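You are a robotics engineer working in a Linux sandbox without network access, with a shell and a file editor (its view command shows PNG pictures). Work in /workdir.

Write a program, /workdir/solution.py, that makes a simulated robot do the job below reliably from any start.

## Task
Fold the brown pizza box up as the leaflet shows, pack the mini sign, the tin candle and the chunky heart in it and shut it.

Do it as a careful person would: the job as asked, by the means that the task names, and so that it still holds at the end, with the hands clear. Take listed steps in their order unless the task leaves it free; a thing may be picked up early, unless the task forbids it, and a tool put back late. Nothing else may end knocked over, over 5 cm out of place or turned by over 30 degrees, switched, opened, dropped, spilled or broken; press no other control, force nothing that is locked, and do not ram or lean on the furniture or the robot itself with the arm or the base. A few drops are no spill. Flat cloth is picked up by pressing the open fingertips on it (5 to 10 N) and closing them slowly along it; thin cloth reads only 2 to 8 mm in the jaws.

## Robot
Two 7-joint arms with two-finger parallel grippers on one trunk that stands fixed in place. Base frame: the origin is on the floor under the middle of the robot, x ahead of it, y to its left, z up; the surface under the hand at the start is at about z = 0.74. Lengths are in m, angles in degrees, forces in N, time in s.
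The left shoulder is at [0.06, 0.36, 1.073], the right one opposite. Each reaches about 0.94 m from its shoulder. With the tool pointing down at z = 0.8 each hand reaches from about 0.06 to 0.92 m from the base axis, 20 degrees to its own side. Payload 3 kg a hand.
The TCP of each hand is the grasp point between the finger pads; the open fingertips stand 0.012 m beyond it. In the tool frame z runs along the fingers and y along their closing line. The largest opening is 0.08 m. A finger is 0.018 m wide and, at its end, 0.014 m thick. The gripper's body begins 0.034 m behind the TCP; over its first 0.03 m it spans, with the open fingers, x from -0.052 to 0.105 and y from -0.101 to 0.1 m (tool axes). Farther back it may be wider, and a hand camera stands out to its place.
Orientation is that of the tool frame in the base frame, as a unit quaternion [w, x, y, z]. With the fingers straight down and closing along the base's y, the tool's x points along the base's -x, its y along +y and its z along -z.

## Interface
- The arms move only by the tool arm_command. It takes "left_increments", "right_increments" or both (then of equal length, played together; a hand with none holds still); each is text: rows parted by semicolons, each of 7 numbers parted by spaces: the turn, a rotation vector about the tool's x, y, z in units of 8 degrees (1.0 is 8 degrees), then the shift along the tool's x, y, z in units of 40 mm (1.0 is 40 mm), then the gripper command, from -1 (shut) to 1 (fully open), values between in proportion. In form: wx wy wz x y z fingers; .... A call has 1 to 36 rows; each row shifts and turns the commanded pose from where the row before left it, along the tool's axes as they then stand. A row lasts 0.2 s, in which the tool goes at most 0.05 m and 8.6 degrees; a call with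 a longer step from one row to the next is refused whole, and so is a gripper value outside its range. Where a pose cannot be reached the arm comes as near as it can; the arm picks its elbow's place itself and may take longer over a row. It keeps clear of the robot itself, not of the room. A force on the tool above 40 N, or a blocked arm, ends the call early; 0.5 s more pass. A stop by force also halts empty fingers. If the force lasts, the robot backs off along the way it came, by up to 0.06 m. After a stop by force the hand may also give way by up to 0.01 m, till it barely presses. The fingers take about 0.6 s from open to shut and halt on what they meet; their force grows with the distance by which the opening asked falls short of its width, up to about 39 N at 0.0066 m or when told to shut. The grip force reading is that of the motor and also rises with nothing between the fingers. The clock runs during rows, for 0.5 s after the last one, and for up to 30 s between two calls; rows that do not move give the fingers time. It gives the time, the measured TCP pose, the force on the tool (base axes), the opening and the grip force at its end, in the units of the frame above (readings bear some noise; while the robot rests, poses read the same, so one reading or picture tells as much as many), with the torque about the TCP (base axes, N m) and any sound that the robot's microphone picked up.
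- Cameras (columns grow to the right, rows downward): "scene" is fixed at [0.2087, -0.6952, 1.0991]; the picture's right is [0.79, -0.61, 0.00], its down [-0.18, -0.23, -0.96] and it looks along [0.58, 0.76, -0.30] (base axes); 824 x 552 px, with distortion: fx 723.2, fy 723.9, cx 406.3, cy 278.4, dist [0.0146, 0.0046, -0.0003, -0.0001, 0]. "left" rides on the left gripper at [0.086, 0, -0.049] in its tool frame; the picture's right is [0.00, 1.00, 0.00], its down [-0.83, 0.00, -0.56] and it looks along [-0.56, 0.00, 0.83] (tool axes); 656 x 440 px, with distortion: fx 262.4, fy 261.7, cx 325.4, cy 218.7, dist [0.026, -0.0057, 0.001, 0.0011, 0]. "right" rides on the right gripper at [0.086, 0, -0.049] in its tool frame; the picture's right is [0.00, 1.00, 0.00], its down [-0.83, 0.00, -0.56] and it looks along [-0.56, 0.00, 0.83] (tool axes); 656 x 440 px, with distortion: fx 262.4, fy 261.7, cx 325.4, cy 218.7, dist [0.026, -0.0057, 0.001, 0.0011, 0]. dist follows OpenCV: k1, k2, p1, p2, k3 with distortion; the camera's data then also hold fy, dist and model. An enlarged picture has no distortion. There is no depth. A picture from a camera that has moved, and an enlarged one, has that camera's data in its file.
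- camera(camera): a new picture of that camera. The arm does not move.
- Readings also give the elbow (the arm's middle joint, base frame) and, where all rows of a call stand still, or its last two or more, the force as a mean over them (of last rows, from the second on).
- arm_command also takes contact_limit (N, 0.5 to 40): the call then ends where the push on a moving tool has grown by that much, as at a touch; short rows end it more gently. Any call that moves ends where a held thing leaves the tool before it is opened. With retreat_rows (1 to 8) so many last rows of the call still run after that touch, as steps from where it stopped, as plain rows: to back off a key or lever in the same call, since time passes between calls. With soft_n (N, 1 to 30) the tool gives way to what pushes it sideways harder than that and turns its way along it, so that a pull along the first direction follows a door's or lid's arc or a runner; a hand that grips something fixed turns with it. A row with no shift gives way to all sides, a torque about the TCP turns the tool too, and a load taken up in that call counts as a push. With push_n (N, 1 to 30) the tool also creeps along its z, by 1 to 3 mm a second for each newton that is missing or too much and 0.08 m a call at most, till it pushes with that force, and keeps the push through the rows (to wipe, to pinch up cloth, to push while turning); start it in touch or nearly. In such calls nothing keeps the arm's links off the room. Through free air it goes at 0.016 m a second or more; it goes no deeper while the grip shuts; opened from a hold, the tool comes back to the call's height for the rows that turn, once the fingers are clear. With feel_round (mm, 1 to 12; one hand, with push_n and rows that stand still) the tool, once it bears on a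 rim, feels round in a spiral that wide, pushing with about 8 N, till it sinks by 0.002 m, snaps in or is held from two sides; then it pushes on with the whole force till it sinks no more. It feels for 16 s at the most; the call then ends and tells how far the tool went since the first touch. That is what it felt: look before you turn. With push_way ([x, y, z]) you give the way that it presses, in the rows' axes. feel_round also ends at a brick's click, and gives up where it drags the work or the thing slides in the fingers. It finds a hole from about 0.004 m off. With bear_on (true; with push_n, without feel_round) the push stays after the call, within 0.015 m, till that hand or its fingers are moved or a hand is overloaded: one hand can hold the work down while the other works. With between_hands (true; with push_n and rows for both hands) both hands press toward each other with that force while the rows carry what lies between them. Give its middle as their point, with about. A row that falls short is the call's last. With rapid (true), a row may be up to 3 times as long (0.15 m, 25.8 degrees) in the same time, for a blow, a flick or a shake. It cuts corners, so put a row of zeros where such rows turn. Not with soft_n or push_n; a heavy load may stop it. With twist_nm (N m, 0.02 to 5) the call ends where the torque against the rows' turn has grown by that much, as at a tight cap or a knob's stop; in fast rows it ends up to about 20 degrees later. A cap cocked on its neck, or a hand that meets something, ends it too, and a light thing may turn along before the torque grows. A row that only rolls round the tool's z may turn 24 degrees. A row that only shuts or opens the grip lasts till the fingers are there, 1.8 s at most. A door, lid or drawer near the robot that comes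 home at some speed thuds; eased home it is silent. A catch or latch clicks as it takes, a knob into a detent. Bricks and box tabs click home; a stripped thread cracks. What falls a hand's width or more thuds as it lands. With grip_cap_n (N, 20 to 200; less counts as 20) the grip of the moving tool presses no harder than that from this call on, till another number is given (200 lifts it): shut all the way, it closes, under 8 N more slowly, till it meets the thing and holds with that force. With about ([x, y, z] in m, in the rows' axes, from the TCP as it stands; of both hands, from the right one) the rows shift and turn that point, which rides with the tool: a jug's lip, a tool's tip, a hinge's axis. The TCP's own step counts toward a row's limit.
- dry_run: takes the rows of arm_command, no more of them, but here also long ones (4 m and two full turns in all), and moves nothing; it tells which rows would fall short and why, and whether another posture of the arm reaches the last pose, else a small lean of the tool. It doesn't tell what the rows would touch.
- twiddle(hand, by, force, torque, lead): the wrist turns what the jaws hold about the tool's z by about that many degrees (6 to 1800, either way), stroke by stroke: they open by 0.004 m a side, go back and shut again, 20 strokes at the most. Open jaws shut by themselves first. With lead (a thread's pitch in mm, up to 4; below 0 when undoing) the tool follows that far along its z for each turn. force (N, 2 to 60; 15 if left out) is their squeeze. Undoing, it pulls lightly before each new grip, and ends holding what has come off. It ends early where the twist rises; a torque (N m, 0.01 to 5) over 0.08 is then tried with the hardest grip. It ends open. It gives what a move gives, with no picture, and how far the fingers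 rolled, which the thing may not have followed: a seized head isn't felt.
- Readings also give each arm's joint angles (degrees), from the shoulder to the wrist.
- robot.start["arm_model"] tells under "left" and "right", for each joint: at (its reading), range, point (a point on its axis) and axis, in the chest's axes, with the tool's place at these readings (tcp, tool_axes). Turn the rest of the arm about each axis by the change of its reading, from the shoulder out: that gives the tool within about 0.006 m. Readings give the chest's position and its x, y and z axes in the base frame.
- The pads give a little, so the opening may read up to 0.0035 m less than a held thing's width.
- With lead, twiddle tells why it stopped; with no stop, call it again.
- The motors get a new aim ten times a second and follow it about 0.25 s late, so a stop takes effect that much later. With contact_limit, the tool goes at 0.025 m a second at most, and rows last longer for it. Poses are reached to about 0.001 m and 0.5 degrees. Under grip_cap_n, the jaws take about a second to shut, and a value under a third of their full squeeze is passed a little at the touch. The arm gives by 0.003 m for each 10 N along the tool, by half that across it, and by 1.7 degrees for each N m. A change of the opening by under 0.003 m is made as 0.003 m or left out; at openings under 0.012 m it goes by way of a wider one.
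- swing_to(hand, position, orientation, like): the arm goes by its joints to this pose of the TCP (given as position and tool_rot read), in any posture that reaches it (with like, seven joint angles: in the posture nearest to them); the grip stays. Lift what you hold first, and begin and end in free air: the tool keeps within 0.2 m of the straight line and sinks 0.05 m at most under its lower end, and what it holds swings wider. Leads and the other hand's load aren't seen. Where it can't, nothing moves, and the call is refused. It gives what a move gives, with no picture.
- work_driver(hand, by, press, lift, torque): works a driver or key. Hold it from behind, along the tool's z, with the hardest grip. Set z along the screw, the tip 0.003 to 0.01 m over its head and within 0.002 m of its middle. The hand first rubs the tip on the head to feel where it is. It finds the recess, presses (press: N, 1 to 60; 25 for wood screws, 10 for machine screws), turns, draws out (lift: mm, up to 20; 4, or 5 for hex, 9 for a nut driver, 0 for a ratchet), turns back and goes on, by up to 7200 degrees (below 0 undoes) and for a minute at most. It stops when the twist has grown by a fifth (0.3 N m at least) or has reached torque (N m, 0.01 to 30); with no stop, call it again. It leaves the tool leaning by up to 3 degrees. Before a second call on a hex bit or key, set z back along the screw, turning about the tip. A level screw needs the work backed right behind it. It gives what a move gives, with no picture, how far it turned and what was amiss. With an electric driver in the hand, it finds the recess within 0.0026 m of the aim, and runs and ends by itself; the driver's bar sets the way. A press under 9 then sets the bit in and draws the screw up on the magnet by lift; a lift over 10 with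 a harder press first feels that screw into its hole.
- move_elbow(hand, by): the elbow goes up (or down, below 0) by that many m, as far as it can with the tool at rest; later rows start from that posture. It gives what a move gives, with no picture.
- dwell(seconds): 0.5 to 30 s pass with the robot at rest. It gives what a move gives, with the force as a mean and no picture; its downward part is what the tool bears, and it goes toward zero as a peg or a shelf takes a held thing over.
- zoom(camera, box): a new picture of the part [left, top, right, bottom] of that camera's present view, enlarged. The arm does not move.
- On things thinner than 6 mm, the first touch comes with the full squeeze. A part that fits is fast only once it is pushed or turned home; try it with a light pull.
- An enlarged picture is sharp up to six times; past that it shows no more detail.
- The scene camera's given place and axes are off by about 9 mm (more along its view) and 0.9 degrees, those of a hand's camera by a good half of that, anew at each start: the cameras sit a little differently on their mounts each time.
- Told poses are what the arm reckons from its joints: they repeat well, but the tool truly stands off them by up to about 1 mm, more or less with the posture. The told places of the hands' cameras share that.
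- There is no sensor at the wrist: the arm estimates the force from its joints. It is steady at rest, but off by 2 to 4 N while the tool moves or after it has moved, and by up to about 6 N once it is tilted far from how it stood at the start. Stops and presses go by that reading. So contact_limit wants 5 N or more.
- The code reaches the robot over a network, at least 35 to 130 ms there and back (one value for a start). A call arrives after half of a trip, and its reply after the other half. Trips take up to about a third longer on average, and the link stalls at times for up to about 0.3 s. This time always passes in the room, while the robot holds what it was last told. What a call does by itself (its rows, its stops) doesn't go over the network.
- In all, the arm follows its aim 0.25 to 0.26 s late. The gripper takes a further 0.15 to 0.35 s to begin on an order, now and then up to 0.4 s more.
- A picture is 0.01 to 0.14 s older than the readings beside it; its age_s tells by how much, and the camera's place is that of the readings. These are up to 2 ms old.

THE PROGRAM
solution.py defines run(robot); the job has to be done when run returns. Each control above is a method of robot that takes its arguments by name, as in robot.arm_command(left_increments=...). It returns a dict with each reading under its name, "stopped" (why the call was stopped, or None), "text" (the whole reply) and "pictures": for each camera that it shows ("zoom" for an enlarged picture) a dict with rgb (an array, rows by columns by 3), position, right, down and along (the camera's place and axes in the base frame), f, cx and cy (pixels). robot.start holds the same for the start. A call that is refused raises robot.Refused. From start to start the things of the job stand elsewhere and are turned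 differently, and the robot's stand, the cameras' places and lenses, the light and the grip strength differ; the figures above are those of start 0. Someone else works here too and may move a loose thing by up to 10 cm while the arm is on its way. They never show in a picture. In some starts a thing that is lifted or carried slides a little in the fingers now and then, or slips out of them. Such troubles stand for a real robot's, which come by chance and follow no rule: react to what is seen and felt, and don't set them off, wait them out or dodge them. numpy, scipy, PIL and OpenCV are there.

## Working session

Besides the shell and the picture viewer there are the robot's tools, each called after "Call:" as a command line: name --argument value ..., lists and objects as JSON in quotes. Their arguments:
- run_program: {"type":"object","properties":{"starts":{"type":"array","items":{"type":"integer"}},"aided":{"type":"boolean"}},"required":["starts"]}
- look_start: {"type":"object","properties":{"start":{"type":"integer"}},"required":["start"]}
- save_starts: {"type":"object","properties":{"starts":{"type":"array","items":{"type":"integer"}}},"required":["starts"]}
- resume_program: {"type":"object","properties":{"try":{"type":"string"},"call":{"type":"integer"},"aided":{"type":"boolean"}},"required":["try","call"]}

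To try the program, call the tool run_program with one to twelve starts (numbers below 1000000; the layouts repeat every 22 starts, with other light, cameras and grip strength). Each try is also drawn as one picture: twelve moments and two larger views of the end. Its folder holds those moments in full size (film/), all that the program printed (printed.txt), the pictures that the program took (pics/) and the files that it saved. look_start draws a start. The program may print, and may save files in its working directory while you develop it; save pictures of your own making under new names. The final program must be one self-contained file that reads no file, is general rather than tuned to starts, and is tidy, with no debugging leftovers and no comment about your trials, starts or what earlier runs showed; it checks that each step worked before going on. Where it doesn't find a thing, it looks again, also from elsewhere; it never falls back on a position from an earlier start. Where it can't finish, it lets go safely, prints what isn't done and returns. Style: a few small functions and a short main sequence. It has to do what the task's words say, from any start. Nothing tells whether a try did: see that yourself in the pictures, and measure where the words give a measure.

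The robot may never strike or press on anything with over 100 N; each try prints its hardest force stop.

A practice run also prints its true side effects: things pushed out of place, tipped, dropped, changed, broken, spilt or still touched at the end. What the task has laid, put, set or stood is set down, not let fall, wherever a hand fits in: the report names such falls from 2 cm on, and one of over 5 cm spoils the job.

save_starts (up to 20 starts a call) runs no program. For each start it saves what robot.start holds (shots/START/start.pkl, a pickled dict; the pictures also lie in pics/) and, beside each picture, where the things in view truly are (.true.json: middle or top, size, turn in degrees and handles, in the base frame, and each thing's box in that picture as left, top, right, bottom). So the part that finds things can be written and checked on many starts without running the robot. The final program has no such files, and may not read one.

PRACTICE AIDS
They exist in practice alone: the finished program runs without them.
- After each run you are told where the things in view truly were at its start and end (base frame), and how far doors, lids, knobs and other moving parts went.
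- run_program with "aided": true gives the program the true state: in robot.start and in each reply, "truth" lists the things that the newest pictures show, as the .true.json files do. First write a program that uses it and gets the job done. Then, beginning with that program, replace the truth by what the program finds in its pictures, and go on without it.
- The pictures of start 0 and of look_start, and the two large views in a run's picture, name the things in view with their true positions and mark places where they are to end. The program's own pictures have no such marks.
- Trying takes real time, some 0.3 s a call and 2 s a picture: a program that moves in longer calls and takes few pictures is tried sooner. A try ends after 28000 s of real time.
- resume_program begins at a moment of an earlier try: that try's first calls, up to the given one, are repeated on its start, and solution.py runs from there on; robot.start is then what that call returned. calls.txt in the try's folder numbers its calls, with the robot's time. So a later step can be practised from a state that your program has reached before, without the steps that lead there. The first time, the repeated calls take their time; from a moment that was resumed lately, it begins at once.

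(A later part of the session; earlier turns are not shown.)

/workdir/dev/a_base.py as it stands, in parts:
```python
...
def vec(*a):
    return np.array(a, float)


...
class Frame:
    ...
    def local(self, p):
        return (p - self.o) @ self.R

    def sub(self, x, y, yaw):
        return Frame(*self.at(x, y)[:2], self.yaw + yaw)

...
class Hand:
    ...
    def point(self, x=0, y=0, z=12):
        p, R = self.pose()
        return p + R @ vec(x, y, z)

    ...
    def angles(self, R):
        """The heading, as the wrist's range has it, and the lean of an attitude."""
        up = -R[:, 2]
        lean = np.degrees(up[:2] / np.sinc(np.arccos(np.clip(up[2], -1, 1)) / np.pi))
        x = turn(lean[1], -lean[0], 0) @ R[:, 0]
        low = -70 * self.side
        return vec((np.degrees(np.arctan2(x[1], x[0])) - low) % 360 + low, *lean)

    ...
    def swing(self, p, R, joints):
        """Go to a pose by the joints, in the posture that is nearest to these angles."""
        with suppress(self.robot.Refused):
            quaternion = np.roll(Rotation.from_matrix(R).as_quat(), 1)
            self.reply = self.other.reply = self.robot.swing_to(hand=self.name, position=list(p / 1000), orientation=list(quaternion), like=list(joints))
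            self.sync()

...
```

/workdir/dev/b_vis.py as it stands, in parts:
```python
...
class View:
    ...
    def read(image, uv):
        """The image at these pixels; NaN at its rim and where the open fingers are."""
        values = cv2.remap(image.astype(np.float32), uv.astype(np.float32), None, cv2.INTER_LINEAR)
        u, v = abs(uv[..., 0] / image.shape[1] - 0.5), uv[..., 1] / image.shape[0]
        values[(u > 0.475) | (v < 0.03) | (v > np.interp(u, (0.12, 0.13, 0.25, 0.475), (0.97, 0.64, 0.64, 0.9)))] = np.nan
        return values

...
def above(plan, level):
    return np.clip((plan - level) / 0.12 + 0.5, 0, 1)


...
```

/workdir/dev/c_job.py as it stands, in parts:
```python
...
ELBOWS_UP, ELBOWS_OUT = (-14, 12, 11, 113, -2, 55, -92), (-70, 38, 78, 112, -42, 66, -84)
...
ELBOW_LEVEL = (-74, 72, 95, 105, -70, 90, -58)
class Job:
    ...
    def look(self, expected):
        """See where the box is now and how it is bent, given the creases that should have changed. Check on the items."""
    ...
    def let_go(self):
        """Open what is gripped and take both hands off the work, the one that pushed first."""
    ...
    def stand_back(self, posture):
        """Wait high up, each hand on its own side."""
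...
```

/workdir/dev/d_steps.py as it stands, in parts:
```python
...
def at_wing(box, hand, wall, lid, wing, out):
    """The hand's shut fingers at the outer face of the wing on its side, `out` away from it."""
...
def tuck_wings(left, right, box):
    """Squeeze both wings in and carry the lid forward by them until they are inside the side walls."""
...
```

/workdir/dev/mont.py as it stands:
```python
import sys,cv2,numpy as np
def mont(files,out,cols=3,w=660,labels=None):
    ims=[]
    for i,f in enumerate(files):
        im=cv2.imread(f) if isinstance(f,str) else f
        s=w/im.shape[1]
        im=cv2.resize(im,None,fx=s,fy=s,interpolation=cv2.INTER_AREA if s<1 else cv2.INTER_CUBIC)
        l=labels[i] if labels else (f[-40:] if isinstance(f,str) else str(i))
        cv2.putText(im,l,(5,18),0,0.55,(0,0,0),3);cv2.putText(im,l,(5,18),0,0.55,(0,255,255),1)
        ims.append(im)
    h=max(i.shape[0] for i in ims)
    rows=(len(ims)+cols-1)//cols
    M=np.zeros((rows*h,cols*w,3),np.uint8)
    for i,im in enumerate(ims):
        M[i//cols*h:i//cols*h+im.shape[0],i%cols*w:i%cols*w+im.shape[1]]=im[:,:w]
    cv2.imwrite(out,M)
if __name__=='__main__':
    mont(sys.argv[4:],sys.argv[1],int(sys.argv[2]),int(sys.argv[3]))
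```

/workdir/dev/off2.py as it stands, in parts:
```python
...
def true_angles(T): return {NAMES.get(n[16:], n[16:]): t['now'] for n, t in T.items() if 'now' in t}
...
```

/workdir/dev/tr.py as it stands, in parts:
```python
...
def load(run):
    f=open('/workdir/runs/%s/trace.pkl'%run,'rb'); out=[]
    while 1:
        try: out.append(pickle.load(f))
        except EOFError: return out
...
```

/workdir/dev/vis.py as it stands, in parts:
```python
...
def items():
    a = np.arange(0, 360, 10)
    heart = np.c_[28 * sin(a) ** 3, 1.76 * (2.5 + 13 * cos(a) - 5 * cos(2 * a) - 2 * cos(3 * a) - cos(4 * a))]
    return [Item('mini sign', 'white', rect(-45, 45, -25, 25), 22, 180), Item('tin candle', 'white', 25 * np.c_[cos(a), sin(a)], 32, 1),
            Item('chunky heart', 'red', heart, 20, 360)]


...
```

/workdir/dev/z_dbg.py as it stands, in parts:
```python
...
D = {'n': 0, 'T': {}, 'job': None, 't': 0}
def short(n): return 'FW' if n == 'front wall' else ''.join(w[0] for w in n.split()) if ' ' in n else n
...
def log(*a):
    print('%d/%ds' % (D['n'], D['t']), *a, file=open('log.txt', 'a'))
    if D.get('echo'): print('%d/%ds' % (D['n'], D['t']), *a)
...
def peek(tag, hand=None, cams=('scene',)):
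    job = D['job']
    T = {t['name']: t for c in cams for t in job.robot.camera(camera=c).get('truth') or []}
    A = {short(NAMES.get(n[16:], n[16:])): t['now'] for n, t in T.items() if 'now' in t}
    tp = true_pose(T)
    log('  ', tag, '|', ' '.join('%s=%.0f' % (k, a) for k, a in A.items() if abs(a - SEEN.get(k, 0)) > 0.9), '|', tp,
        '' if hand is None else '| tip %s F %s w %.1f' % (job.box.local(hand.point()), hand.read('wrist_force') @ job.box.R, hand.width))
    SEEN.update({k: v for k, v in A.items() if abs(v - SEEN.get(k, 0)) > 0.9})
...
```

Call:
run_program --starts '[8,0,2,4,20,21]' --aided true

```text
start 8: the program ran to its end; ended at 909 s after 387 calls; force stops 0; side effects: none; picture: runs/127_start8/film.png
truly, at the start (base frame, m): brown pizza box middle [0.713, 0.007, 0.741], turned -174.0 degrees; mini sign middle [0.608, -0.37, 0.751], turned 36.0 degrees; brown pizza box inside top [0.713, 0.005, 0.743], turned -174.0 degrees; tin candle middle [0.925, -0.337, 0.756], turned -84.0 degrees; chunky heart middle [0.644, 0.253, 0.75], turned 78.0 degrees; brown pizza box right front ear middle [0.591, 0.112, 0.741], turned to -0.0 degrees (shut 90.0, open 0.0); brown pizza box wall top middle [0.698, 0.149, 0.741], turned to -0.0 degrees (shut 90.0, open 0.0); brown pizza box inner wall middle [0.695, 0.176, 0.741], turned to 0.0 degrees (shut 90.0, open 0.0); brown pizza box front wall middle [0.701, 0.122, 0.741], turned to -0.0 degrees (shut 90.0, open 0.0); brown pizza box right side middle [0.603, -0.005, 0.741], turned to 0.0 degrees (shut 90.0, open 0.0); brown pizza box left front ear middle [0.81, 0.136, 0.741], turned to -0.0 degrees (shut 90.0, open 0.0); brown pizza box right lid wing middle [0.638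, -0.232, 0.741], turned to 0.0 degrees (shut 90.0, open 0.0); brown pizza box left side middle [0.823, 0.019, 0.741], turned to 0.0 degrees (shut 90.0, open 0.0); brown pizza box right back ear middle [0.616, -0.119, 0.741], turned to 0.0 degrees (shut 90.0, open 0.0); brown pizza box back wall middle [0.726, -0.108, 0.741], turned to -0.0 degrees (shut 90.0, open 0.0); brown pizza box lid flap middle [0.749, -0.323, 0.741], turned to 0.0 degrees (shut 90.0, open 0.0)
truly, at the end (base frame, m): brown pizza box middle [0.782, 0.122, 0.741], turned 122.0 degrees; mini sign middle [0.811, 0.106, 0.754], turned 32.0 degrees; brown pizza box inside top [0.781, 0.121, 0.743], turned 122.0 degrees; tin candle middle [0.779, 0.169, 0.759], turned -22.0 degrees; chunky heart middle [0.726, 0.119, 0.753], turned 32.0 degrees; brown pizza box lid flap middle [0.542, -0.027, 0.84], turned to 94.0 degrees (shut 90.0, open 0.0); brown pizza box right lid wing middle [0.553, 0.089, 0.799], turned to 56.2 degrees (shut 90.0, open 0.0); brown pizza box lid middle [0.598, 0.008, 0.784], turned to 24.6 degrees (shut 90.0, open 0.0); brown pizza box right back ear middle [0.674, 0.125, 0.766], turned to 86.4 degrees (shut 90.0, open 0.0); brown pizza box left lid wing middle [0.651, -0.069, 0.799], turned to 53.4 degrees (shut 90.0, open 0.0); brown pizza box left back ear middle [0.737, 0.024, 0.766], turned to 86.2 degrees (shut 90.0, open 0.0); brown pizza box right side middle [0.736, 0.196, 0.766], turned to 89.1 degrees (shut 90.0, open 0.0); brown pizza box back wall middle [0.684, 0.061, 0.743], turned to 2.8 degrees (shut 90.0, open 0.0); brown pizza box wall top middle [0.857, 0.169, 0.79], turned to 85.0 degrees (shut 90.0, open 0.0); brown pizza box left side middle [0.828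, 0.048, 0.766], turned to 89.1 degrees (shut 90.0, open 0.0); brown pizza box inner wall middle [0.854, 0.167, 0.766], turned to 94.1 degrees (shut 90.0, open 0.0)
truly, parts that move: brown pizza box right front ear turns from 90 (shut) to 0 (open) degrees: -0 at the start, -75.6 to 98.7 on the way, 89.6 at the end; brown pizza box wall top turns from 90 (shut) to 0 (open) degrees: -0 at the start, -0 to 89.3 on the way, 85 at the end; brown pizza box inner wall turns from 90 (shut) to 0 (open) degrees: 0 at the start, 0 to 114.1 on the way, 94.1 at the end; brown pizza box front wall turns from 90 (shut) to 0 (open) degrees: -0 at the start, -0 to 91.4 on the way, 89.4 at the end; brown pizza box right side turns from 90 (shut) to 0 (open) degrees: 0 at the start, -0.4 to 160.1 on the way, 89.1 at the end; brown pizza box left front ear turns from 90 (shut) to 0 (open) degrees: -0 at the start, -76.8 to 98.4 on the way, 89.6 at the end; brown pizza box right lid wing turns from 90 (shut) to 0 (open) degrees: 0 at the start, 0 to 97.6 on the way, 56.2 at the end; brown pizza box left side turns from 90 (shut) to 0 (open) degrees: 0 at the start, 0 to 160.5 on the way, 89.1 at the end
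Not done: shut the lid (the box was not recognised).

start 0: the program ran to its end; ended at 876 s after 375 calls; force stops 0; side effects: none; picture: runs/127_start0/film.png
truly, at the start (base frame, m): brown pizza box middle [0.717, 0.069, 0.741], turned 166.0 degrees; mini sign middle [0.622, -0.329, 0.751], turned 2.0 degrees; brown pizza box inside top [0.717, 0.068, 0.743], turned 166.0 degrees; tin candle middle [0.753, -0.321, 0.756], turned -12.0 degrees; chunky heart middle [0.87, 0.33, 0.75], turned -91.0 degrees; brown pizza box right front ear middle [0.639, 0.211, 0.741], turned to -0.0 degrees (shut 90.0, open 0.0); brown pizza box right side middle [0.61, 0.097, 0.741], turned to 0.0 degrees (shut 90.0, open 0.0); brown pizza box lid flap middle [0.635, -0.252, 0.741], turned to 0.0 degrees (shut 90.0, open 0.0); brown pizza box lid middle [0.661, -0.15, 0.741], turned to 0.0 degrees (shut 90.0, open 0.0); brown pizza box right back ear middle [0.582, -0.015, 0.741], turned to 0.0 degrees (shut 90.0, open 0.0); brown pizza box right lid wing middle [0.563, -0.128, 0.741], turned to 0.0 degrees (shut 90.0, open 0.0); brown pizza box front wall middle [0.746, 0.182, 0.741], turned to -0.0 degrees (shut 90.0, open 0.0); brown pizza box wall top middle [0.753, 0.208, 0.741], turned to -0.0 degrees (shut 90.0, open 0.0); brown pizza box inner wall middle [0.76, 0.234, 0.741], turned to 0.0 degrees (shut 90.0, open 0.0); brown pizza box left lid wing middle [0.758, -0.178, 0.741], turned to 0.0 degrees (shut 90.0, open 0.0); brown pizza box back wall middle [0.688, -0.043, 0.741], turned to -0.0 degrees (shut 90.0, open 0.0)
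truly, at the end (base frame, m): brown pizza box middle [0.645, 0.047, 0.741], turned 122.0 degrees; brown pizza box inside top [0.643, 0.046, 0.743], turned 122.0 degrees; brown pizza box lid middle [0.641, 0.044, 0.786], turned to 91.7 degrees (shut 90.0, open 0.0); brown pizza box wall top middle [0.719, 0.094, 0.79], turned to 82.0 degrees (shut 90.0, open 0.0); brown pizza box right lid wing middle [0.599, 0.116, 0.767], turned to 87.7 degrees (shut 90.0, open 0.0); brown pizza box right side middle [0.598, 0.12, 0.766], turned to 89.4 degrees (shut 90.0, open 0.0); brown pizza box left lid wing middle [0.687, -0.024, 0.767], turned to 87.7 degrees (shut 90.0, open 0.0); brown pizza box left side middle [0.691, -0.026, 0.766], turned to 89.4 degrees (shut 90.0, open 0.0); brown pizza box inner wall middle [0.716, 0.092, 0.767], turned to 97.1 degrees (shut 90.0, open 0.0); brown pizza box lid flap middle [0.712, 0.089, 0.763], turned to 93.8 degrees (shut 90.0, open 0.0); brown pizza box front wall middle [0.722, 0.096, 0.766], turned to 89.5 degrees (shut 90.0, open 0.0); brown pizza box back wall middle [0.567, -0.002, 0.766], turned to 90.5 degrees (shut 90.0, open 0.0); box leaflet middle [1.033, -0.099, 0.873], turned -101.0 degrees
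truly, parts that move: brown pizza box right front ear turns from 90 (shut) to 0 (open) degrees: -0 at the start, -72.8 to 98.9 on the way, 89.6 at the end; brown pizza box right side turns from 90 (shut) to 0 (open) degrees: 0 at the start, 0 to 159.3 on the way, 89.4 at the end; brown pizza box lid flap turns from 90 (shut) to 0 (open) degrees: 0 at the start, 0 to 172 on the way, 93.8 at the end; brown pizza box lid turns from 90 (shut) to 0 (open) degrees: 0 at the start, -1.3 to 91.7 on the way, 91.7 at the end; brown pizza box right back ear turns from 90 (shut) to 0 (open) degrees: 0 at the start, -72.7 to 90 on the way, 90 at the end; brown pizza box right lid wing turns from 90 (shut) to 0 (open) degrees: 0 at the start, -0.3 to 93.5 on the way, 87.7 at the end; brown pizza box front wall turns from 90 (shut) to 0 (open) degrees: -0 at the start, -0 to 91.7 on the way, 89.5 at the end; brown pizza box wall top turns from 90 (shut) to 0 (open) degrees: -0 at the start, -0 to 88.2 on the way, 82 at the end

start 2: the program ran to its end; ended at 1092 s after 468 calls; force stops 0; side effects: none; picture: runs/127_start2/film.png
truly, at the start (base frame, m): brown pizza box middle [0.71, 0.163, 0.741], turned 165.0 degrees; mini sign middle [0.58, -0.242, 0.751], turned -24.0 degrees; brown pizza box inside top [0.709, 0.162, 0.743], turned 165.0 degrees; tin candle middle [0.814, -0.269, 0.756], turned 53.0 degrees; chunky heart middle [0.875, 0.364, 0.75], turned 29.0 degrees; brown pizza box right front ear middle [0.633, 0.305, 0.741], turned to -0.0 degrees (shut 90.0, open 0.0); brown pizza box right side middle [0.603, 0.191, 0.741], turned to 0.0 degrees (shut 90.0, open 0.0); brown pizza box lid flap middle [0.625, -0.158, 0.741], turned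 to 0.0 degrees (shut 90.0, open 0.0); brown pizza box right lid wing middle [0.554, -0.033, 0.741], turned to 0.0 degrees (shut 90.0, open 0.0); brown pizza box front wall middle [0.739, 0.275, 0.741], turned to -0.0 degrees (shut 90.0, open 0.0); brown pizza box right back ear middle [0.574, 0.08, 0.741], turned to 0.0 degrees (shut 90.0, open 0.0); brown pizza box wall top middle [0.746, 0.302, 0.741], turned to -0.0 degrees (shut 90.0, open 0.0); brown pizza box lid middle [0.652, -0.056, 0.741], turned to 0.0 degrees (shut 90.0, open 0.0); brown pizza box inner wall middle [0.753, 0.328, 0.741], turned to 0.0 degrees (shut 90.0, open 0.0); brown pizza box back wall middle [0.68, 0.051, 0.741], turned to -0.0 degrees (shut 90.0, open 0.0); brown pizza box left lid wing middle [0.749, -0.084, 0.741], turned to 0.0 degrees (shut 90.0, open 0.0)
truly, at the end (base frame, m): brown pizza box middle [0.59, 0.005, 0.741], turned 121.0 degrees; brown pizza box inside top [0.588, 0.004, 0.743], turned 121.0 degrees; brown pizza box lid middle [0.586, 0.003, 0.786], turned to 91.7 degrees (shut 90.0, open 0.0); brown pizza box wall top middle [0.665, 0.051, 0.79], turned to 80.9 degrees (shut 90.0, open 0.0); brown pizza box right lid wing middle [0.545, 0.075, 0.767], turned to 87.7 degrees (shut 90.0, open 0.0); brown pizza box right side middle [0.544, 0.079, 0.766], turned to 89.4 degrees (shut 90.0, open 0.0); brown pizza box left lid wing middle [0.631, -0.067, 0.767], turned to 87.7 degrees (shut 90.0, open 0.0); brown pizza box left side middle [0.635, -0.069, 0.766], turned to 89.4 degrees (shut 90.0, open 0.0); brown pizza box inner wall middle [0.662, 0.049, 0.767], turned to 98.2 degrees (shut 90.0, open 0.0); brown pizza box lid flap middle [0.657, 0.046, 0.763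], turned to 94.9 degrees (shut 90.0, open 0.0); brown pizza box front wall middle [0.668, 0.053, 0.766], turned to 89.5 degrees (shut 90.0, open 0.0); brown pizza box right back ear middle [0.483, 0.01, 0.766], turned to 90.0 degrees (shut 90.0, open 0.0); brown pizza box back wall middle [0.512, -0.042, 0.766], turned to 90.5 degrees (shut 90.0, open 0.0); box leaflet middle [0.992, -0.05, 0.873], turned -92.0 degrees; tea towel middle [0.658, -0.507, 0.757], its own corners [[0.784, -0.505, 0.742], [0.689, -0.497, 0.741], [0.535, -0.575, 0.741], [0.607, -0.466, 0.755]], 19% lying open
truly, parts that move: brown pizza box right front ear turns from 90 (shut) to 0 (open) degrees: -0 at the start, -73.8 to 99.4 on the way, 89.6 at the end; brown pizza box right side turns from 90 (shut) to 0 (open) degrees: 0 at the start, 0 to 159.6 on the way, 89.4 at the end; brown pizza box lid flap turns from 90 (shut) to 0 (open) degrees: 0 at the start, 0 to 172 on the way, 94.9 at the end; brown pizza box right lid wing turns from 90 (shut) to 0 (open) degrees: 0 at the start, -0.2 to 94.9 on the way, 87.7 at the end; brown pizza box front wall turns from 90 (shut) to 0 (open) degrees: -0 at the start, -0 to 91.8 on the way, 89.5 at the end; brown pizza box right back ear turns from 90 (shut) to 0 (open) degrees: 0 at the start, -73.8 to 130.5 on the way, 90 at the end; brown pizza box wall top turns from 90 (shut) to 0 (open) degrees: -0 at the start, -0 to 88.5 on the way, 80.9 at the end; brown pizza box lid turns from 90 (shut) to 0 (open) degrees: 0 at the start, -1.1 to 91.7 on the way, 91.7 at the end

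start 4: the program ran to its end; ended at 191 s after 95 calls; force stops 0; side effects: none; picture: runs/127_start4/film.png
truly, at the start (base frame, m): brown pizza box middle [0.723, -0.142, 0.741], turned -175.0 degrees; mini sign middle [0.576, -0.48, 0.751], turned -153.0 degrees; brown pizza box inside top [0.723, -0.144, 0.743], turned -175.0 degrees; tin candle middle [0.553, -0.352, 0.756], turned 82.0 degrees; chunky heart middle [0.829, 0.226, 0.75], turned -1.0 degrees; brown pizza box right back ear middle [0.622, -0.266, 0.741], turned to 0.0 degrees (shut 90.0, open 0.0); brown pizza box right lid wing middle [0.641, -0.379, 0.741], turned to 0.0 degrees (shut 90.0, open 0.0); brown pizza box right side middle [0.613, -0.151, 0.741], turned to 0.0 degrees (shut 90.0, open 0.0); brown pizza box back wall middle [0.732, -0.258, 0.741], turned to -0.0 degrees (shut 90.0, open 0.0); brown pizza box inner wall middle [0.709, 0.027, 0.741], turned to 0.0 degrees (shut 90.0, open 0.0); brown pizza box right front ear middle [0.603, -0.034, 0.741], turned to -0.0 degrees (shut 90.0, open 0.0); brown pizza box wall top middle [0.711, 0.0, 0.741], turned to -0.0 degrees (shut 90.0, open 0.0); brown pizza box lid middle [0.741, -0.368, 0.741], turned to 0.0 degrees (shut 90.0, open 0.0); brown pizza box front wall middle [0.713, -0.027, 0.741], turned to -0.0 degrees (shut 90.0, open 0.0); brown pizza box lid flap middle [0.75, -0.473, 0.741], turned to 0.0 degrees (shut 90.0, open 0.0); brown pizza box left front ear middle [0.823, -0.016, 0.741], turned to -0.0 degrees (shut 90.0, open 0.0)
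truly, at the end (base frame, m): brown pizza box middle [0.723, -0.142, 0.741], turned -175.0 degrees; mini sign middle [0.576, -0.48, 0.751], turned -153.0 degrees; brown pizza box inside top [0.723, -0.144, 0.743], turned -175.0 degrees; tin candle middle [0.546, -0.392, 0.756], turned 112.0 degrees; chunky heart middle [0.829, 0.226, 0.75], turned -1.0 degrees; brown pizza box right side middle [0.613, -0.151, 0.741], turned to 0.0 degrees (shut 90.0, open 0.0); brown pizza box right back ear middle [0.622, -0.266, 0.741], turned to 0.0 degrees (shut 90.0, open 0.0); brown pizza box back wall middle [0.732, -0.258, 0.741], turned to -0.0 degrees (shut 90.0, open 0.0); brown pizza box right front ear middle [0.603, -0.034, 0.741], turned to -0.0 degrees (shut 90.0, open 0.0); brown pizza box front wall middle [0.713, -0.027, 0.741], turned to -0.0 degrees (shut 90.0, open 0.0); brown pizza box right lid wing middle [0.641, -0.379, 0.741], turned to 0.0 degrees (shut 90.0, open 0.0); brown pizza box wall top middle [0.711, 0.0, 0.741], turned to -0.0 degrees (shut 90.0, open 0.0); brown pizza box lid middle [0.741, -0.368, 0.741], turned to 0.0 degrees (shut 90.0, open 0.0); brown pizza box left side middle [0.833, -0.133, 0.741], turned to 0.0 degrees (shut 90.0, open 0.0); brown pizza box left back ear middle [0.842, -0.248, 0.741], turned to 0.0 degrees (shut 90.0, open 0.0); brown pizza box inner wall middle [0.709, 0.027, 0.741], turned to 0.0 degrees (shut 90.0, open 0.0)
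truly, parts that move: brown pizza box right back ear turns from 90 (shut) to 0 (open) degrees: 0 at the start, 0 to 0 on the way, 0 at the end; brown pizza box right lid wing turns from 90 (shut) to 0 (open) degrees: 0 at the start, 0 to 0 on the way, 0 at the end; brown pizza box right side turns from 90 (shut) to 0 (open) degrees: 0 at the start, 0 to 0 on the way, 0 at the end; brown pizza box back wall turns from 90 (shut) to 0 (open) degrees: -0 at the start, -0 to -0 on the way, -0 at the end; brown pizza box inner wall turns from 90 (shut) to 0 (open) degrees: 0 at the start, 0 to 0 on the way, 0 at the end; brown pizza box right front ear turns from 90 (shut) to 0 (open) degrees: -0 at the start, -0 to -0 on the way, -0 at the end; brown pizza box wall top turns from 90 (shut) to 0 (open) degrees: -0 at the start, -0 to -0 on the way, -0 at the end; brown pizza box lid turns from 90 (shut) to 0 (open) degrees: 0 at the start, 0 to 0 on the way, 0 at the end
Not done: fold the tray, fold the lid and the back wall, pack the items, shut the lid (the box could not be moved into place).

start 20: the program ran to its end; ended at 976 s after 427 calls; force stops 0; side effects: none; picture: runs/127_start20/film.png
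truly, at the start (base frame, m): brown pizza box middle [0.697, 0.058, 0.741], turned 176.0 degrees; mini sign middle [0.622, -0.367, 0.751], turned 48.0 degrees; brown pizza box inside top [0.697, 0.056, 0.743], turned 176.0 degrees; tin candle middle [0.921, -0.348, 0.756], turned 166.0 degrees; chunky heart middle [0.816, 0.318, 0.75], turned -15.0 degrees; brown pizza box right lid wing middle [0.583, -0.165, 0.741], turned to 0.0 degrees (shut 90.0, open 0.0); brown pizza box lid flap middle [0.677, -0.274, 0.741], turned to 0.0 degrees (shut 90.0, open 0.0); brown pizza box right side middle [0.587, 0.064, 0.741], turned to 0.0 degrees (shut 90.0, open 0.0); brown pizza box right front ear middle [0.594, 0.182, 0.741], turned to -0.0 degrees (shut 90.0, open 0.0); brown pizza box lid middle [0.683, -0.168, 0.741], turned to 0.0 degrees (shut 90.0, open 0.0); brown pizza box right back ear middle [0.58, -0.051, 0.741], turned to 0.0 degrees (shut 90.0, open 0.0); brown pizza box front wall middle [0.705, 0.173, 0.741], turned to -0.0 degrees (shut 90.0, open 0.0); brown pizza box wall top middle [0.706, 0.201, 0.741], turned to -0.0 degrees (shut 90.0, open 0.0); brown pizza box back wall middle [0.69, -0.058, 0.741], turned to -0.0 degrees (shut 90.0, open 0.0); brown pizza box inner wall middle [0.708, 0.227, 0.741], turned to 0.0 degrees (shut 90.0, open 0.0); brown pizza box left lid wing middle [0.784, -0.178, 0.741], turned to 0.0 degrees (shut 90.0, open 0.0)
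truly, at the end (base frame, m): brown pizza box middle [0.677, 0.068, 0.741], turned 120.0 degrees; mini sign middle [0.71, 0.052, 0.754], turned 30.0 degrees; tin candle middle [0.679, 0.116, 0.759], turned -134.0 degrees; brown pizza box lid middle [0.654, 0.055, 0.808], turned to 97.8 degrees (shut 90.0, open 0.0); brown pizza box lid flap middle [0.732, 0.1, 0.811], turned to 84.9 degrees (shut 90.0, open 0.0); brown pizza box wall top middle [0.753, 0.113, 0.79], turned to 82.5 degrees (shut 90.0, open 0.0); brown pizza box left lid wing middle [0.7, -0.009, 0.791], turned to 101.1 degrees (shut 90.0, open 0.0); brown pizza box right front ear middle [0.724, 0.163, 0.766], turned to 89.8 degrees (shut 90.0, open 0.0); brown pizza box front wall middle [0.756, 0.114, 0.766], turned to 89.4 degrees (shut 90.0, open 0.0); brown pizza box inner wall middle [0.75, 0.111, 0.767], turned to 96.6 degrees (shut 90.0, open 0.0); brown pizza box right lid wing middle [0.621, 0.127, 0.791], turned to 101.1 degrees (shut 90.0, open 0.0); brown pizza box left side middle [0.721, -0.007, 0.766], turned to 88.7 degrees (shut 90.0, open 0.0); brown pizza box back wall middle [0.59, 0.017, 0.764], turned to 67.6 degrees (shut 90.0, open 0.0); brown pizza box right side middle [0.633, 0.143, 0.766], turned to 88.7 degrees (shut 90.0, open 0.0); box leaflet middle [1.057, 0.018, 0.873], turned -89.0 degrees
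truly, parts that move: brown pizza box right lid wing turns from 90 (shut) to 0 (open) degrees: 0 at the start, 0 to 101.2 on the way, 101.1 at the end; brown pizza box lid flap turns from 90 (shut) to 0 (open) degrees: 0 at the start, 0 to 172 on the way, 84.9 at the end; brown pizza box right side turns from 90 (shut) to 0 (open) degrees: 0 at the start, 0 to 159.3 on the way, 88.7 at the end; brown pizza box right front ear turns from 90 (shut) to 0 (open) degrees: -0 at the start, -73.1 to 99.1 on the way, 89.8 at the end; brown pizza box lid turns from 90 (shut) to 0 (open) degrees: 0 at the start, -0.9 to 98.7 on the way, 97.8 at the end; brown pizza box right back ear turns from 90 (shut) to 0 (open) degrees: 0 at the start, -73 to 172 on the way, 172 at the end; brown pizza box front wall turns from 90 (shut) to 0 (open) degrees: -0 at the start, -0 to 91.8 on the way, 89.4 at the end; brown pizza box wall top turns from 90 (shut) to 0 (open) degrees: -0 at the start, -0 to 88.5 on the way, 82.5 at the end
Not done: shut the lid ("press lid" did not work).

start 21: the program ran to its end; ended at 772 s after 333 calls; force stops 1, the hardest at 40 N; side effects: none; picture: runs/127_start21/film.png
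truly, at the start (base frame, m): brown pizza box middle [0.665, 0.054, 0.741], turned -176.0 degrees; mini sign middle [0.921, -0.336, 0.751], turned -136.0 degrees; brown pizza box inside top [0.666, 0.052, 0.743], turned -176.0 degrees; tin candle middle [0.696, -0.377, 0.756], turned -150.0 degrees; chunky heart middle [0.674, 0.33, 0.75], turned 87.0 degrees; brown pizza box right front ear middle [0.546, 0.162, 0.741], turned to -0.0 degrees (shut 90.0, open 0.0); brown pizza box inner wall middle [0.652, 0.223, 0.741], turned to 0.0 degrees (shut 90.0, open 0.0); brown pizza box wall top middle [0.654, 0.197, 0.741], turned to -0.0 degrees (shut 90.0, open 0.0); brown pizza box front wall middle [0.657, 0.169, 0.741], turned to -0.0 degrees (shut 90.0, open 0.0); brown pizza box right side middle [0.555, 0.045, 0.741], turned to -0.0 degrees (shut 90.0, open 0.0); brown pizza box right lid wing middle [0.583, -0.183, 0.741], turned to 0.0 degrees (shut 90.0, open 0.0); brown pizza box lid flap middle [0.691, -0.277, 0.741], turned to 0.0 degrees (shut 90.0, open 0.0); brown pizza box left front ear middle [0.767, 0.179, 0.741], turned to -0.0 degrees (shut 90.0, open 0.0); brown pizza box right back ear middle [0.564, -0.07, 0.741], turned to 0.0 degrees (shut 90.0, open 0.0); brown pizza box lid middle [0.683, -0.172, 0.741], turned to 0.0 degrees (shut 90.0, open 0.0); brown pizza box left side middle [0.776, 0.062, 0.741], turned to 0.0 degrees (shut 90.0, open 0.0)
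truly, at the end (base frame, m): brown pizza box middle [0.636, 0.047, 0.741], turned 120.0 degrees; mini sign middle [0.921, -0.336, 0.751], turned -136.0 degrees; brown pizza box inside top [0.635, 0.046, 0.743], turned 120.0 degrees; tin candle middle [0.696, -0.377, 0.756], turned -150.0 degrees; chunky heart middle [0.786, 0.341, 0.75], turned 58.0 degrees; brown pizza box left lid wing middle [0.535, -0.12, 0.851], turned to 52.9 degrees (shut 90.0, open 0.0); tea towel middle [0.708, -0.607, 0.757], its own corners [[0.835, -0.605, 0.742], [0.739, -0.597, 0.741], [0.585, -0.675, 0.741], [0.657, -0.565, 0.755]], 19% lying open; brown pizza box lid flap middle [0.448, -0.063, 0.919], turned to 94.6 degrees (shut 90.0, open 0.0); brown pizza box right side middle [0.593, 0.122, 0.766], turned to 89.0 degrees (shut 90.0, open 0.0); brown pizza box wall top middle [0.713, 0.091, 0.79], turned to 83.1 degrees (shut 90.0, open 0.0); brown pizza box left back ear middle [0.589, -0.05, 0.766], turned to 86.4 degrees (shut 90.0, open 0.0); brown pizza box lid middle [0.479, -0.045, 0.84], turned to 15.7 degrees (shut 90.0, open 0.0); brown pizza box front wall middle [0.716, 0.093, 0.766], turned to 89.4 degrees (shut 90.0, open 0.0); brown pizza box left side middle [0.68, -0.029, 0.766], turned to 89.0 degrees (shut 90.0, open 0.0); brown pizza box inner wall middle [0.71, 0.089, 0.767], turned to 95.9 degrees (shut 90.0, open 0.0)
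truly, parts that move: brown pizza box right front ear turns from 90 (shut) to 0 (open) degrees: -0 at the start, -74 to 98.7 on the way, 89.6 at the end; brown pizza box inner wall turns from 90 (shut) to 0 (open) degrees: 0 at the start, 0 to 121.7 on the way, 95.9 at the end; brown pizza box wall top turns from 90 (shut) to 0 (open) degrees: -0 at the start, -0 to 89.1 on the way, 83.1 at the end; brown pizza box front wall turns from 90 (shut) to 0 (open) degrees: -0 at the start, -0 to 91.8 on the way, 89.4 at the end; brown pizza box right side turns from 90 (shut) to 0 (open) degrees: -0 at the start, -0 to 159.6 on the way, 89 at the end; brown pizza box right lid wing turns from 90 (shut) to 0 (open) degrees: 0 at the start, 0 to 95 on the way, 50.4 at the end; brown pizza box lid flap turns from 90 (shut) to 0 (open) degrees: 0 at the start, 0 to 172 on the way, 94.6 at the end; brown pizza box left front ear turns from 90 (shut) to 0 (open) degrees: -0 at the start, -75.2 to 101.6 on the way, 89.6 at the end
Not done: pack the items, shut the lid (the mini sign is out of reach).
```

```bash
cd /workdir; python3 dev/sm.py 127; for k in 8 20; do echo; n=$(grep -n tuck_wings runs/127_start$k/log.txt | head -1 | cut -d: -f1); tail -n +$((n-1)) runs/127_start$k/log.txt | head -12; done; echo; head -30 runs/127_start4/log.txt
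```

```text
127_start0 {8 sign right h 181 0 0 r68} low-0.1 d@23 su@34 ffs@44 bb fns@69 ffe@84 cf@100 bbb rf@129 fbe@159 ffw@175 bbb fnw@205 ff@219 bb ll@243 rb@258 st@271 {287 sign right h 181 0 0 r39} low0.5 {306 candle right h 240 0 0 r85} low1.1 {325 heart left h 90 0 10 r162} low5.5 tw@342 ANG@357:fw=32(88) pl@357 | END  lid=88(92) bw=91() fw=88(88) nw=88(88) 
127_start2 {8 sign right h 154 0 0 r156} low-0.1 d@23 su@34 AGAIN:square_up@44 ffs@54 bbb fns@86 ffe@101 cf@117 bbb rf@146 [155 ears are in way of inner wall] AGAIN:roll_front@161 fbe@188 ffw@205 bb fnw@228 ff@242 bb ll@265 rb@280 st@293 {309 sign right h 276 0 0 r5} low0.2 {328 candle right h 240 0 0 r38} low-1.5 {347 heart left h 28 16 0 r94} low-1.1 {367 heart left h 33 0 0 r110} low-0.6 tw@384 st@399 ERR@413[-56.7 -31.9  -1.5] AGAIN:slide_tray@413 [416 front wall is not between fingers] ERR@421[-21.5 -11.9  -1. ] tw@421 AGAIN:tuck_wings@436 pl@451 | END  lid=90(92) bw=90() fw=88(88) nw=88(88) 
127_start20 {8 sign right h 228 0 0 r195} low-0.7 d@23 su@34 ffs@44 bb fns@69 ERR@84[-0.4 -2.7 -0.1] ffe@84 ERR@100[-0.3 -2.9 -0.2] cf@100 bbb rf@129 fbe@155 ERR@172[-1.4 -3.   0.1] ffw@172 bbbb ERR@209[-1.3 -2.7  0.1] fnw@209 ff@223 bb ll@247 rb@262 st@275 {291 sign right h 228 0 0 r157} low-0.8 {310 candle right h 330 32 0 r74} low-0.3 {330 candle right h 240 0 0 r174} low-0.4 {349 heart left h 163 0 0 r110} low-0.5 tw@366 ANG@381:fw=35(96) pl@381 [387 left hand fell short ] [390 left hand fell short ] ANG@392:fw=70(101) ANG@392:nw=57(101) AGAIN:press_lid@392 [393 left hand fell short ] [398 left hand fell short ] [401 left hand fell short ] ANG@403:fw=84(101) ANG@403:nw=78(101) AGAIN:press_lid@403 [404 left hand fell short ] [409 left hand fell short ] [412 left hand fell short ] ANG@414:fw=79(101) AGAIN:press_lid@414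 [415 left hand fell short ] [420 left hand fell short ] [423 left hand fell short ] ANG@425:fw=79(101) | END  lid=98(98) bw=67() fw=79(101) nw=98(101) Not done: shut the lid ("press lid" did not work).
127_start21 {8 heart left h 87 0 0 r227} low-0.1 d@23 su@34 ffs@43 bb fns@68 ffe@83 cf@99 bbb rf@128 fbe@154 ffw@171 bbbb [204 fingertip kept slipping off panel's edge] AGAIN:fold_far_wing@210 bb fnw@234 ff@248 bb ll@272 rb@287 [294 row 3 (left hand):  passed its limit at 40 N ] AGAIN:raise_back@300 st@314 | END  Not done: pack the items, shut the lid (the mini sign is out of reach).
127_start4 {8 candle right h 240 0 0 r42} low-0.6 d@23 [25 left hand fell short ] FITFAIL@30 AGAIN:drag@30 [32 left hand fell short ] FITFAIL@37 AGAIN:drag@37 [39 left hand fell short ] FITFAIL@44 AGAIN:drag@44 [46 left hand fell short ] FITFAIL@51 AGAIN:drag@51 [53 left hand fell short ] FITFAIL@58 AGAIN:drag@58 [60 left hand fell short ] FITFAIL@65 AGAIN:drag@65 [67 left hand fell short ] FITFAIL@72 AGAIN:drag@72 [74 left hand fell short ] FITFAIL@79 AGAIN:drag@79 [81 left hand fell short ] FITFAIL@86 AGAIN:drag@86 [88 left hand fell short ] FITFAIL@93 | END  Not done: fold the tray, fold the lid and the back wall, pack the items, shut the lid (the box could not be moved into place).
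127_start8 {8 heart left h 80 0 0 r128} low0.1 d@23 AGAIN:drag@35 su@47 ffs@57 bb fns@82 ffe@97 cf@113 bbb ANG@142:wt=8(25) rf@142 fbe@168 ffw@184 bb fnw@207 ff@221 bb ll@244 rb@259 st@272 {288 sign right h 216 0 0 r129} low-0.6 {307 candle right h 390 32 0 r49} low-1.1 {328 candle right h 240 0 0 r90} low1.4 {347 heart left h 80 0 0 r54} low0.4 tw@364 FITFAIL@379 FITFAIL@379 FITFAIL@382 FITFAIL@382 FITFAIL@385 FITFAIL@385 | END  Not done: shut the lid (the box was not recognised).

364/860s  look [533.1 -31.8 -60. ] err [-0.9 -0.9  0. ] 
364/860s tuck_wings
379/896s   fit failed
379/896s   fit failed
382/900s   fit failed
382/900s   fit failed
385/904s   fit failed
385/904s   fit failed

366/842s  look [634.7  43.5 -59.7] err [-0.2 -0.6  0.4] 
366/842s tuck_wings
381/879s  look [674.3  65.9 -60.1] err [ 0.5 -1.   0. ] lid=91(90) bw=55(57) fw=35(96) nw=88(96)
381/879s press_lid
387/898s   STOP the left hand fell short [array([0., 0., 0.]), array([0., 0., 0.])]
390/903s   STOP the left hand fell short [array([0., 0., 0.]), array([0., 0., 0.])]
392/903s  look [672.   65.7 -59.9] err [-1.8 -0.9  0.3] lid=98(99) bw=66() fw=70(101) nw=57(101)
392/903s press_lid
393/907s   STOP the left hand fell short [array([0., 0., 0.]), array([0., 0., 0.])]
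398/923s   STOP the left hand fell short [array([0., 0., 0.]), array([0., 0., 0.])]
401/927s   STOP the left hand fell short [array([0., 0., 0.]), array([0., 0., 0.])]
403/927s  look [673.4  66.8 -59.8] err [-1.4 -0.2  0.2] lid=99(98) bw=65() fw=84(101) nw=78(101)

6/5s   searched mini sign [ 578.1 -479.7   27. ] err [2.1 0.3 0. ]
6/5s   searched tin candle [ 554.9 -354.1    0. ] err [ 1.9 -2.1  0. ]
6/5s   searched chunky heart [829.7 225.4  -1.5] err [ 0.7 -0.6 -0.5]
6/5s survey [ 723.5 -143.     4.9] err [ 0.7 -0.8  0.2] 
6/5s  table [ 505.9 -488.   330. ] leaflet [ 881.3 -373.9] [866.7  45.9] [array([-0. ,  0.1, -0.3,  2.7, -7.1,  2. ,  0.2]), array([-0.2,  0. , -0.5, -1.4, -5.1,  2.8, -0. ])]
6/5s   [ 578.1 -479.7   27. ] err [2.1 0.3 0. ] [ 554.9 -354.1    0. ] err [ 1.9 -2.1  0. ] [829.7 225.4  -1.5] err [ 0.7 -0.6 -0.5]
8/11s   grip tin candle right h 240 0 0 room 42
11/16s   sight tin candle True [ 554.4 -352.6    0. ] err [ 1.4 -0.6  0. ]
14/22s   held 52.8
18/32s   lowered -0.6 [ 546. -392.   30.] w 52.8
23/37s   sight tin candle True [ 548.2 -392.5    0. ] err [ 2.2 -0.5  0. ]
23/37s drag
25/44s   STOP the left hand fell short [array([0., 0., 0.]), array([0., 0., 0.])]
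30/50s   fit failed
30/50s  look [ 723.8 -142.2    4.9] err [1.  0.  0.3] 
30/50s drag
32/60s   STOP the left hand fell short [array([0., 0., 0.]), array([0., 0., 0.])]
37/66s   fit failed
37/66s  look [ 724.  -142.1    4.9] err [1.2 0.1 0.2] 
37/66s drag
39/74s   STOP the left hand fell short [array([0., 0., 0.]), array([0., 0., 0.])]
44/80s   fit failed
44/80s  look [ 724.  -142.4    4.9] err [ 1.2 -0.2  0.2] 
44/80s drag
46/89s   STOP the left hand fell short [array([0., 0., 0.]), array([0., 0., 0.])]
51/95s   fit failed
51/95s  look [ 724.1 -142.4    4.9] err [ 1.3 -0.2  0.2] 
51/95s drag
53/104s   STOP the left hand fell short [array([0., 0., 0.]), array([0., 0., 0.])]
58/111s   fit failed
```

```bash
cd /workdir; for k in 8 20 0 2; do python3 - $k <<'E'
import sys,pickle,glob
exec(open('/workdir/dev/off2.py').read())
d='/workdir/runs/127_start%s/'%sys.argv[1]
n=[int(l.split('/')[0]) for l in open(d+'log.txt') if 'tuck_wings' in l][0]
L=pickle.load(open(d+'look_%d.pkl'%n,'rb')); s=pickle.load(open(d+'state_%d.pkl'%n,'rb'))
print(sys.argv[1],{short(k):v for k,v in true_angles(L['truth']).items()},'est',{short(k):round(v) for k,v in s['box']['angles'].items() if k in('back wall','lid','far wing','near wing','far back ear','near back ear')})
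E
done; sh dev/build res 127_start8 364 <<'E'
_play = play
def play(paths, **o):
    if len(paths) == 2 and min(map(len, paths.values())) > 30:
        for i in [0, 11] + list(range(14, 38, 3)):
            j = 11 if i == 0 else i + 3
            _play({h: p[i:j] for h, p in paths.items()}, **o)
            peek('row %d' % j, D['job'].left); log('     R', D['job'].box.local(D['job'].right.point()), D['job'].right.read('wrist_force') @ D['job'].box.R)
        return
    return _play(paths, **o)
def go(job):
    peek('start')
    job.stand_back(ELBOWS_OUT)
    tuck_wings(job.left, job.right, job.box)
E
```

```text
8 {'fw': 53.2, 'wt': 85.0, 'ns': 89.1, 'nfe': 89.6, 'nw': 50.8, 'fs': 89.1, 'iw': 94.1, 'FW': 89.4, 'nbe': 86.5, 'flap': 94.0, 'fbe': 86.4} est {'fbe': 84, 'nbe': 90, 'fw': 55, 'nw': 54, 'bw': 29, 'lid': 24}
20 {'fw': 53.4, 'wt': 82.5, 'ns': 89.0, 'nfe': 89.6, 'nw': 49.9, 'fs': 89.0, 'iw': 96.5, 'FW': 89.4, 'nbe': 86.4, 'fbe': 86.2, 'flap': 84.9} est {'fbe': 85, 'nbe': 91, 'fw': 55, 'nw': 49, 'bw': 32, 'lid': 19}
0 {'fw': 53.8, 'wt': 82.3, 'ns': 89.0, 'nfe': 89.6, 'nw': 49.8, 'fs': 89.0, 'iw': 96.7, 'FW': 89.4, 'nbe': 86.4, 'fbe': 86.3, 'flap': 83.6} est {'fbe': 88, 'nbe': 90, 'fw': 55, 'nw': 48, 'bw': 35, 'lid': 16}
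2 {'fw': 52.2, 'wt': 83.0, 'ns': 89.0, 'nw': 49.9, 'fs': 89.0, 'iw': 96.1, 'FW': 89.4, 'nbe': 86.6, 'flap': 95.0, 'fbe': 86.3, 'lid': 15.8} est {'fbe': 88, 'nbe': 90, 'fw': 51, 'nw': 44, 'bw': 37, 'lid': 15}
```

Call:
resume_program --try "127_start8" --call 364 --aided true

```text
start 8: the program ran to its end; ended at 894 s after 27 calls; force stops 0; side effects: none; picture: runs/128_start8/film.png
truly, at the start (base frame, m): brown pizza box middle [0.713, 0.007, 0.741], turned -174.0 degrees; mini sign middle [0.608, -0.37, 0.751], turned 36.0 degrees; brown pizza box inside top [0.713, 0.005, 0.743], turned -174.0 degrees; tin candle middle [0.925, -0.337, 0.756], turned -84.0 degrees; chunky heart middle [0.644, 0.253, 0.75], turned 78.0 degrees; brown pizza box right front ear middle [0.591, 0.112, 0.741], turned to -0.0 degrees (shut 90.0, open 0.0); brown pizza box wall top middle [0.698, 0.149, 0.741], turned to -0.0 degrees (shut 90.0, open 0.0); brown pizza box inner wall middle [0.695, 0.176, 0.741], turned to 0.0 degrees (shut 90.0, open 0.0); brown pizza box front wall middle [0.701, 0.122, 0.741], turned to -0.0 degrees (shut 90.0, open 0.0); brown pizza box right side middle [0.603, -0.005, 0.741], turned to 0.0 degrees (shut 90.0, open 0.0); brown pizza box left front ear middle [0.81, 0.136, 0.741], turned to -0.0 degrees (shut 90.0, open 0.0); brown pizza box right lid wing middle [0.638, -0.232, 0.741], turned to 0.0 degrees (shut 90.0, open 0.0); brown pizza box left side middle [0.823, 0.019, 0.741], turned to 0.0 degrees (shut 90.0, open 0.0); brown pizza box right back ear middle [0.616, -0.119, 0.741], turned to 0.0 degrees (shut 90.0, open 0.0); brown pizza box back wall middle [0.726, -0.108, 0.741], turned to -0.0 degrees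 (shut 90.0, open 0.0); brown pizza box lid flap middle [0.749, -0.323, 0.741], turned to 0.0 degrees (shut 90.0, open 0.0)
truly, at the end (base frame, m): brown pizza box middle [0.543, -0.027, 0.741], turned 120.0 degrees; mini sign middle [0.573, -0.043, 0.754], turned 30.0 degrees; brown pizza box inside top [0.542, -0.028, 0.743], turned 120.0 degrees; tin candle middle [0.544, 0.022, 0.759], turned -24.0 degrees; chunky heart middle [0.492, -0.026, 0.753], turned 26.0 degrees; brown pizza box left lid wing middle [0.572, -0.106, 0.829], turned to 86.5 degrees (shut 90.0, open 0.0); brown pizza box right lid wing middle [0.49, 0.038, 0.829], turned to 86.5 degrees (shut 90.0, open 0.0); brown pizza box right side middle [0.5, 0.048, 0.766], turned to 88.9 degrees (shut 90.0, open 0.0); brown pizza box left side middle [0.586, -0.103, 0.766], turned to 88.9 degrees (shut 90.0, open 0.0); brown pizza box left front ear middle [0.648, -0.034, 0.766], turned to 89.6 degrees (shut 90.0, open 0.0); brown pizza box right front ear middle [0.591, 0.067, 0.766], turned to 89.6 degrees (shut 90.0, open 0.0); brown pizza box right back ear middle [0.436, -0.019, 0.766], turned to 89.1 degrees (shut 90.0, open 0.0); brown pizza box left back ear middle [0.496, -0.123, 0.766], turned to 89.1 degrees (shut 90.0, open 0.0); brown pizza box lid middle [0.519, -0.041, 0.842], turned to 58.8 degrees (shut 90.0, open 0.0); brown pizza box lid flap middle [0.588, -0.001, 0.877], turned to 94.0 degrees (shut 90.0, open 0.0); brown pizza box wall top middle [0.62, 0.017, 0.79], turned to 84.6 degrees (shut 90.0, open 0.0)
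truly, parts that move: brown pizza box right front ear turns from 90 (shut) to 0 (open) degrees: -0 at the start, -75.6 to 98.7 on the way, 89.6 at the end; brown pizza box wall top turns from 90 (shut) to 0 (open) degrees: -0 at the start, -0 to 89.3 on the way, 84.6 at the end; brown pizza box inner wall turns from 90 (shut) to 0 (open) degrees: 0 at the start, 0 to 114.1 on the way, 94.5 at the end; brown pizza box front wall turns from 90 (shut) to 0 (open) degrees: -0 at the start, -0 to 91.4 on the way, 89.4 at the end; brown pizza box right side turns from 90 (shut) to 0 (open) degrees: 0 at the start, -0.4 to 160.1 on the way, 88.9 at the end; brown pizza box left front ear turns from 90 (shut) to 0 (open) degrees: -0 at the start, -76.8 to 98.4 on the way, 89.6 at the end; brown pizza box right lid wing turns from 90 (shut) to 0 (open) degrees: 0 at the start, 0 to 97.6 on the way, 86.5 at the end; brown pizza box left side turns from 90 (shut) to 0 (open) degrees: 0 at the start, 0 to 160.5 on the way, 88.9 at the end
365/0s    start | fw=53 wt=85 ns=89 nfe=90 nw=51 fs=89 iw=94 FW=89 nbe=86 flap=94 fbe=86 | [533.9 -30.9 -60.1] 
373/881s    row 11 | nw=94 fw=96 lid=16 bw=37 ffe=90 | [534.5 -31.3 -59.9] | tip [ -90.  -203.5  141. ] F [-13.6  -2.7   0.1] w 0.0
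373/881s      R [  90.5 -202.9  141.8] [ 8.1 -0.  -2.4]
375/883s    row 14 | nw=96 fw=97 lid=17 bw=46 | [540.1 -29.3 -60. ] | tip [ -89.2 -169.5  156.5] F [-12.   -2.9   1.6] w 0.0
375/883s      R [  90.3 -169.1  158.4] [ 7.6 -1.  -2.3]
377/884s    row 17 | lid=24 bw=52 | [543.6 -26.8 -60.1] | tip [ -89.5 -133.3  165.9] F [-10.7  -1.6   0.3] w 0.0
377/884s      R [  90.2 -132.4  167.2] [ 7.4 -1.3 -1.5]
379/885s    row 20 | nw=95 lid=34 bw=56 | [544.7 -27.  -60.5] | tip [-89.8 -94.9 166.8] F [-12.3  -2.6   2.7] w 0.0
379/885s      R [ 90.2 -94.9 167.9] [ 6.2 -0.3 -2.1]
381/887s    row 23 | nw=94 lid=43 bw=61 | [544.7 -27.3 -60.7] | tip [-90.1 -58.2 159.2] F [-9.6 -2.1  1.8] w 0.0
381/887s      R [ 90.2 -58.8 160.3] [ 6.2 -0.6 -2.1]
383/888s    row 26 | lid=52 nbe=88 fbe=88 bw=67 | [543.7 -27.  -60.5] | tip [-90.2 -25.7 143.9] F [-9.9 -3.   2. ] w 0.0
383/888s      R [ 90.1 -25.1 145. ] [ 4.4 -0.7 -2.1]
385/889s    row 29 | nw=93 lid=58 | [543.7 -27.3 -60.6] | tip [-89.9   3.2 122.4] F [-10.6  -2.5   1.4] w 0.0
385/889s      R [ 90.4   3.6 123. ] [ 4.8  0.  -2.1]
387/891s    row 32 | fw=100 ns=91 fs=92 lid=60 fbe=112 nbe=89 | [544.  -27.3 -60.9] | tip [-89.3  23.5  95.3] F [-8.8  0.9  3. ] w 0.0
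387/891s      R [89.  23.5 95.8] [ 2.  -0.3 -0.2]
389/892s    row 35 | nw=86 fw=86 ns=89 fs=89 lid=59 | [543.  -27.  -60.2] | tip [-88.1  31.   63.4] F [-3.8 -2.3  0.9] w 0.0
389/892s      R [87.4 31.9 65.3] [ 1.5  0.8 -1. ]
391/893s    row 38 | fbe=89 | [543.  -27.  -60.2] | tip [-121.4   32.1   63.9] F [-3.1 -1.3  0.6] w 0.0
391/893s      R [120.8  32.   65.2] [-0.1  0.3 -2.5]
```

```bash
cd /workdir; cat > /tmp/tk.py <<'E'
def tuck(left, right, box, route, sq=3, peeks=()):
    wall, lid = box.angles['back wall'], box.angles['lid']
    left.swing(left.p, left.R, ELBOW_LEVEL)
    for hand in (left, right):
        p, R, w = at_wing(box, hand, wall, lid, 40, 40)
        hand.way_out = box.R @ vec(-40 * hand.side, 0, 0)
        hand.go(hand.above(280), (p + vec(0, 0, 100), R, w), (p, R, w))
    stages = [(wall, lid, 40, out) for out in (25, 12, 4)] + [(wall, lid, a, -sq * (a - 40) / 55) for a in np.linspace(40, 95, 8)]
    play({hand: [at_wing(box, hand, *stage) for stage in stages] for hand in (left, right)})
    now = vec(wall, lid, 0)
    ways = {left: [], right: []}
    for k, goal in enumerate(route):
        n = int(np.ceil(abs(vec(*goal) - now)[:2].sum() / 3.5))
        for b, l, ahead in np.linspace(now, goal, n + 1)[1:]:
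            for hand in ways: ways[hand].append(at_wing(box.sub(0, ahead, 0), hand, b, l, 95, -sq))
        now = vec(*goal)
        if k in peeks:
            play(ways); ways = {left: [], right: []}
            peek(str(goal), left, ('scene', 'left', 'right'))
    play({hand: ways[hand] + [at_wing(box.sub(0, ahead, 0), hand, b, l, 95, out) for out in (3, 10, 30)] for hand in ways})
E
cat /tmp/tk.py - <<'E' | sh dev/build res 127_start8 364
def go(job):
    peek('start')
    job.stand_back(ELBOWS_OUT)
    w = job.box.angles['back wall']
    tuck(job.left, job.right, job.box, [(w + 8, 45, 0), (52, 58, 0), (68, 55, 0), (88, 50, 6), (88, 71, 10)], peeks=(1, 3, 4))
    job.let_go(); job.look({'lid': 70, 'back wall': 87, 'far wing': 88, 'near wing': 88})
E
```

```text
(no output)
```

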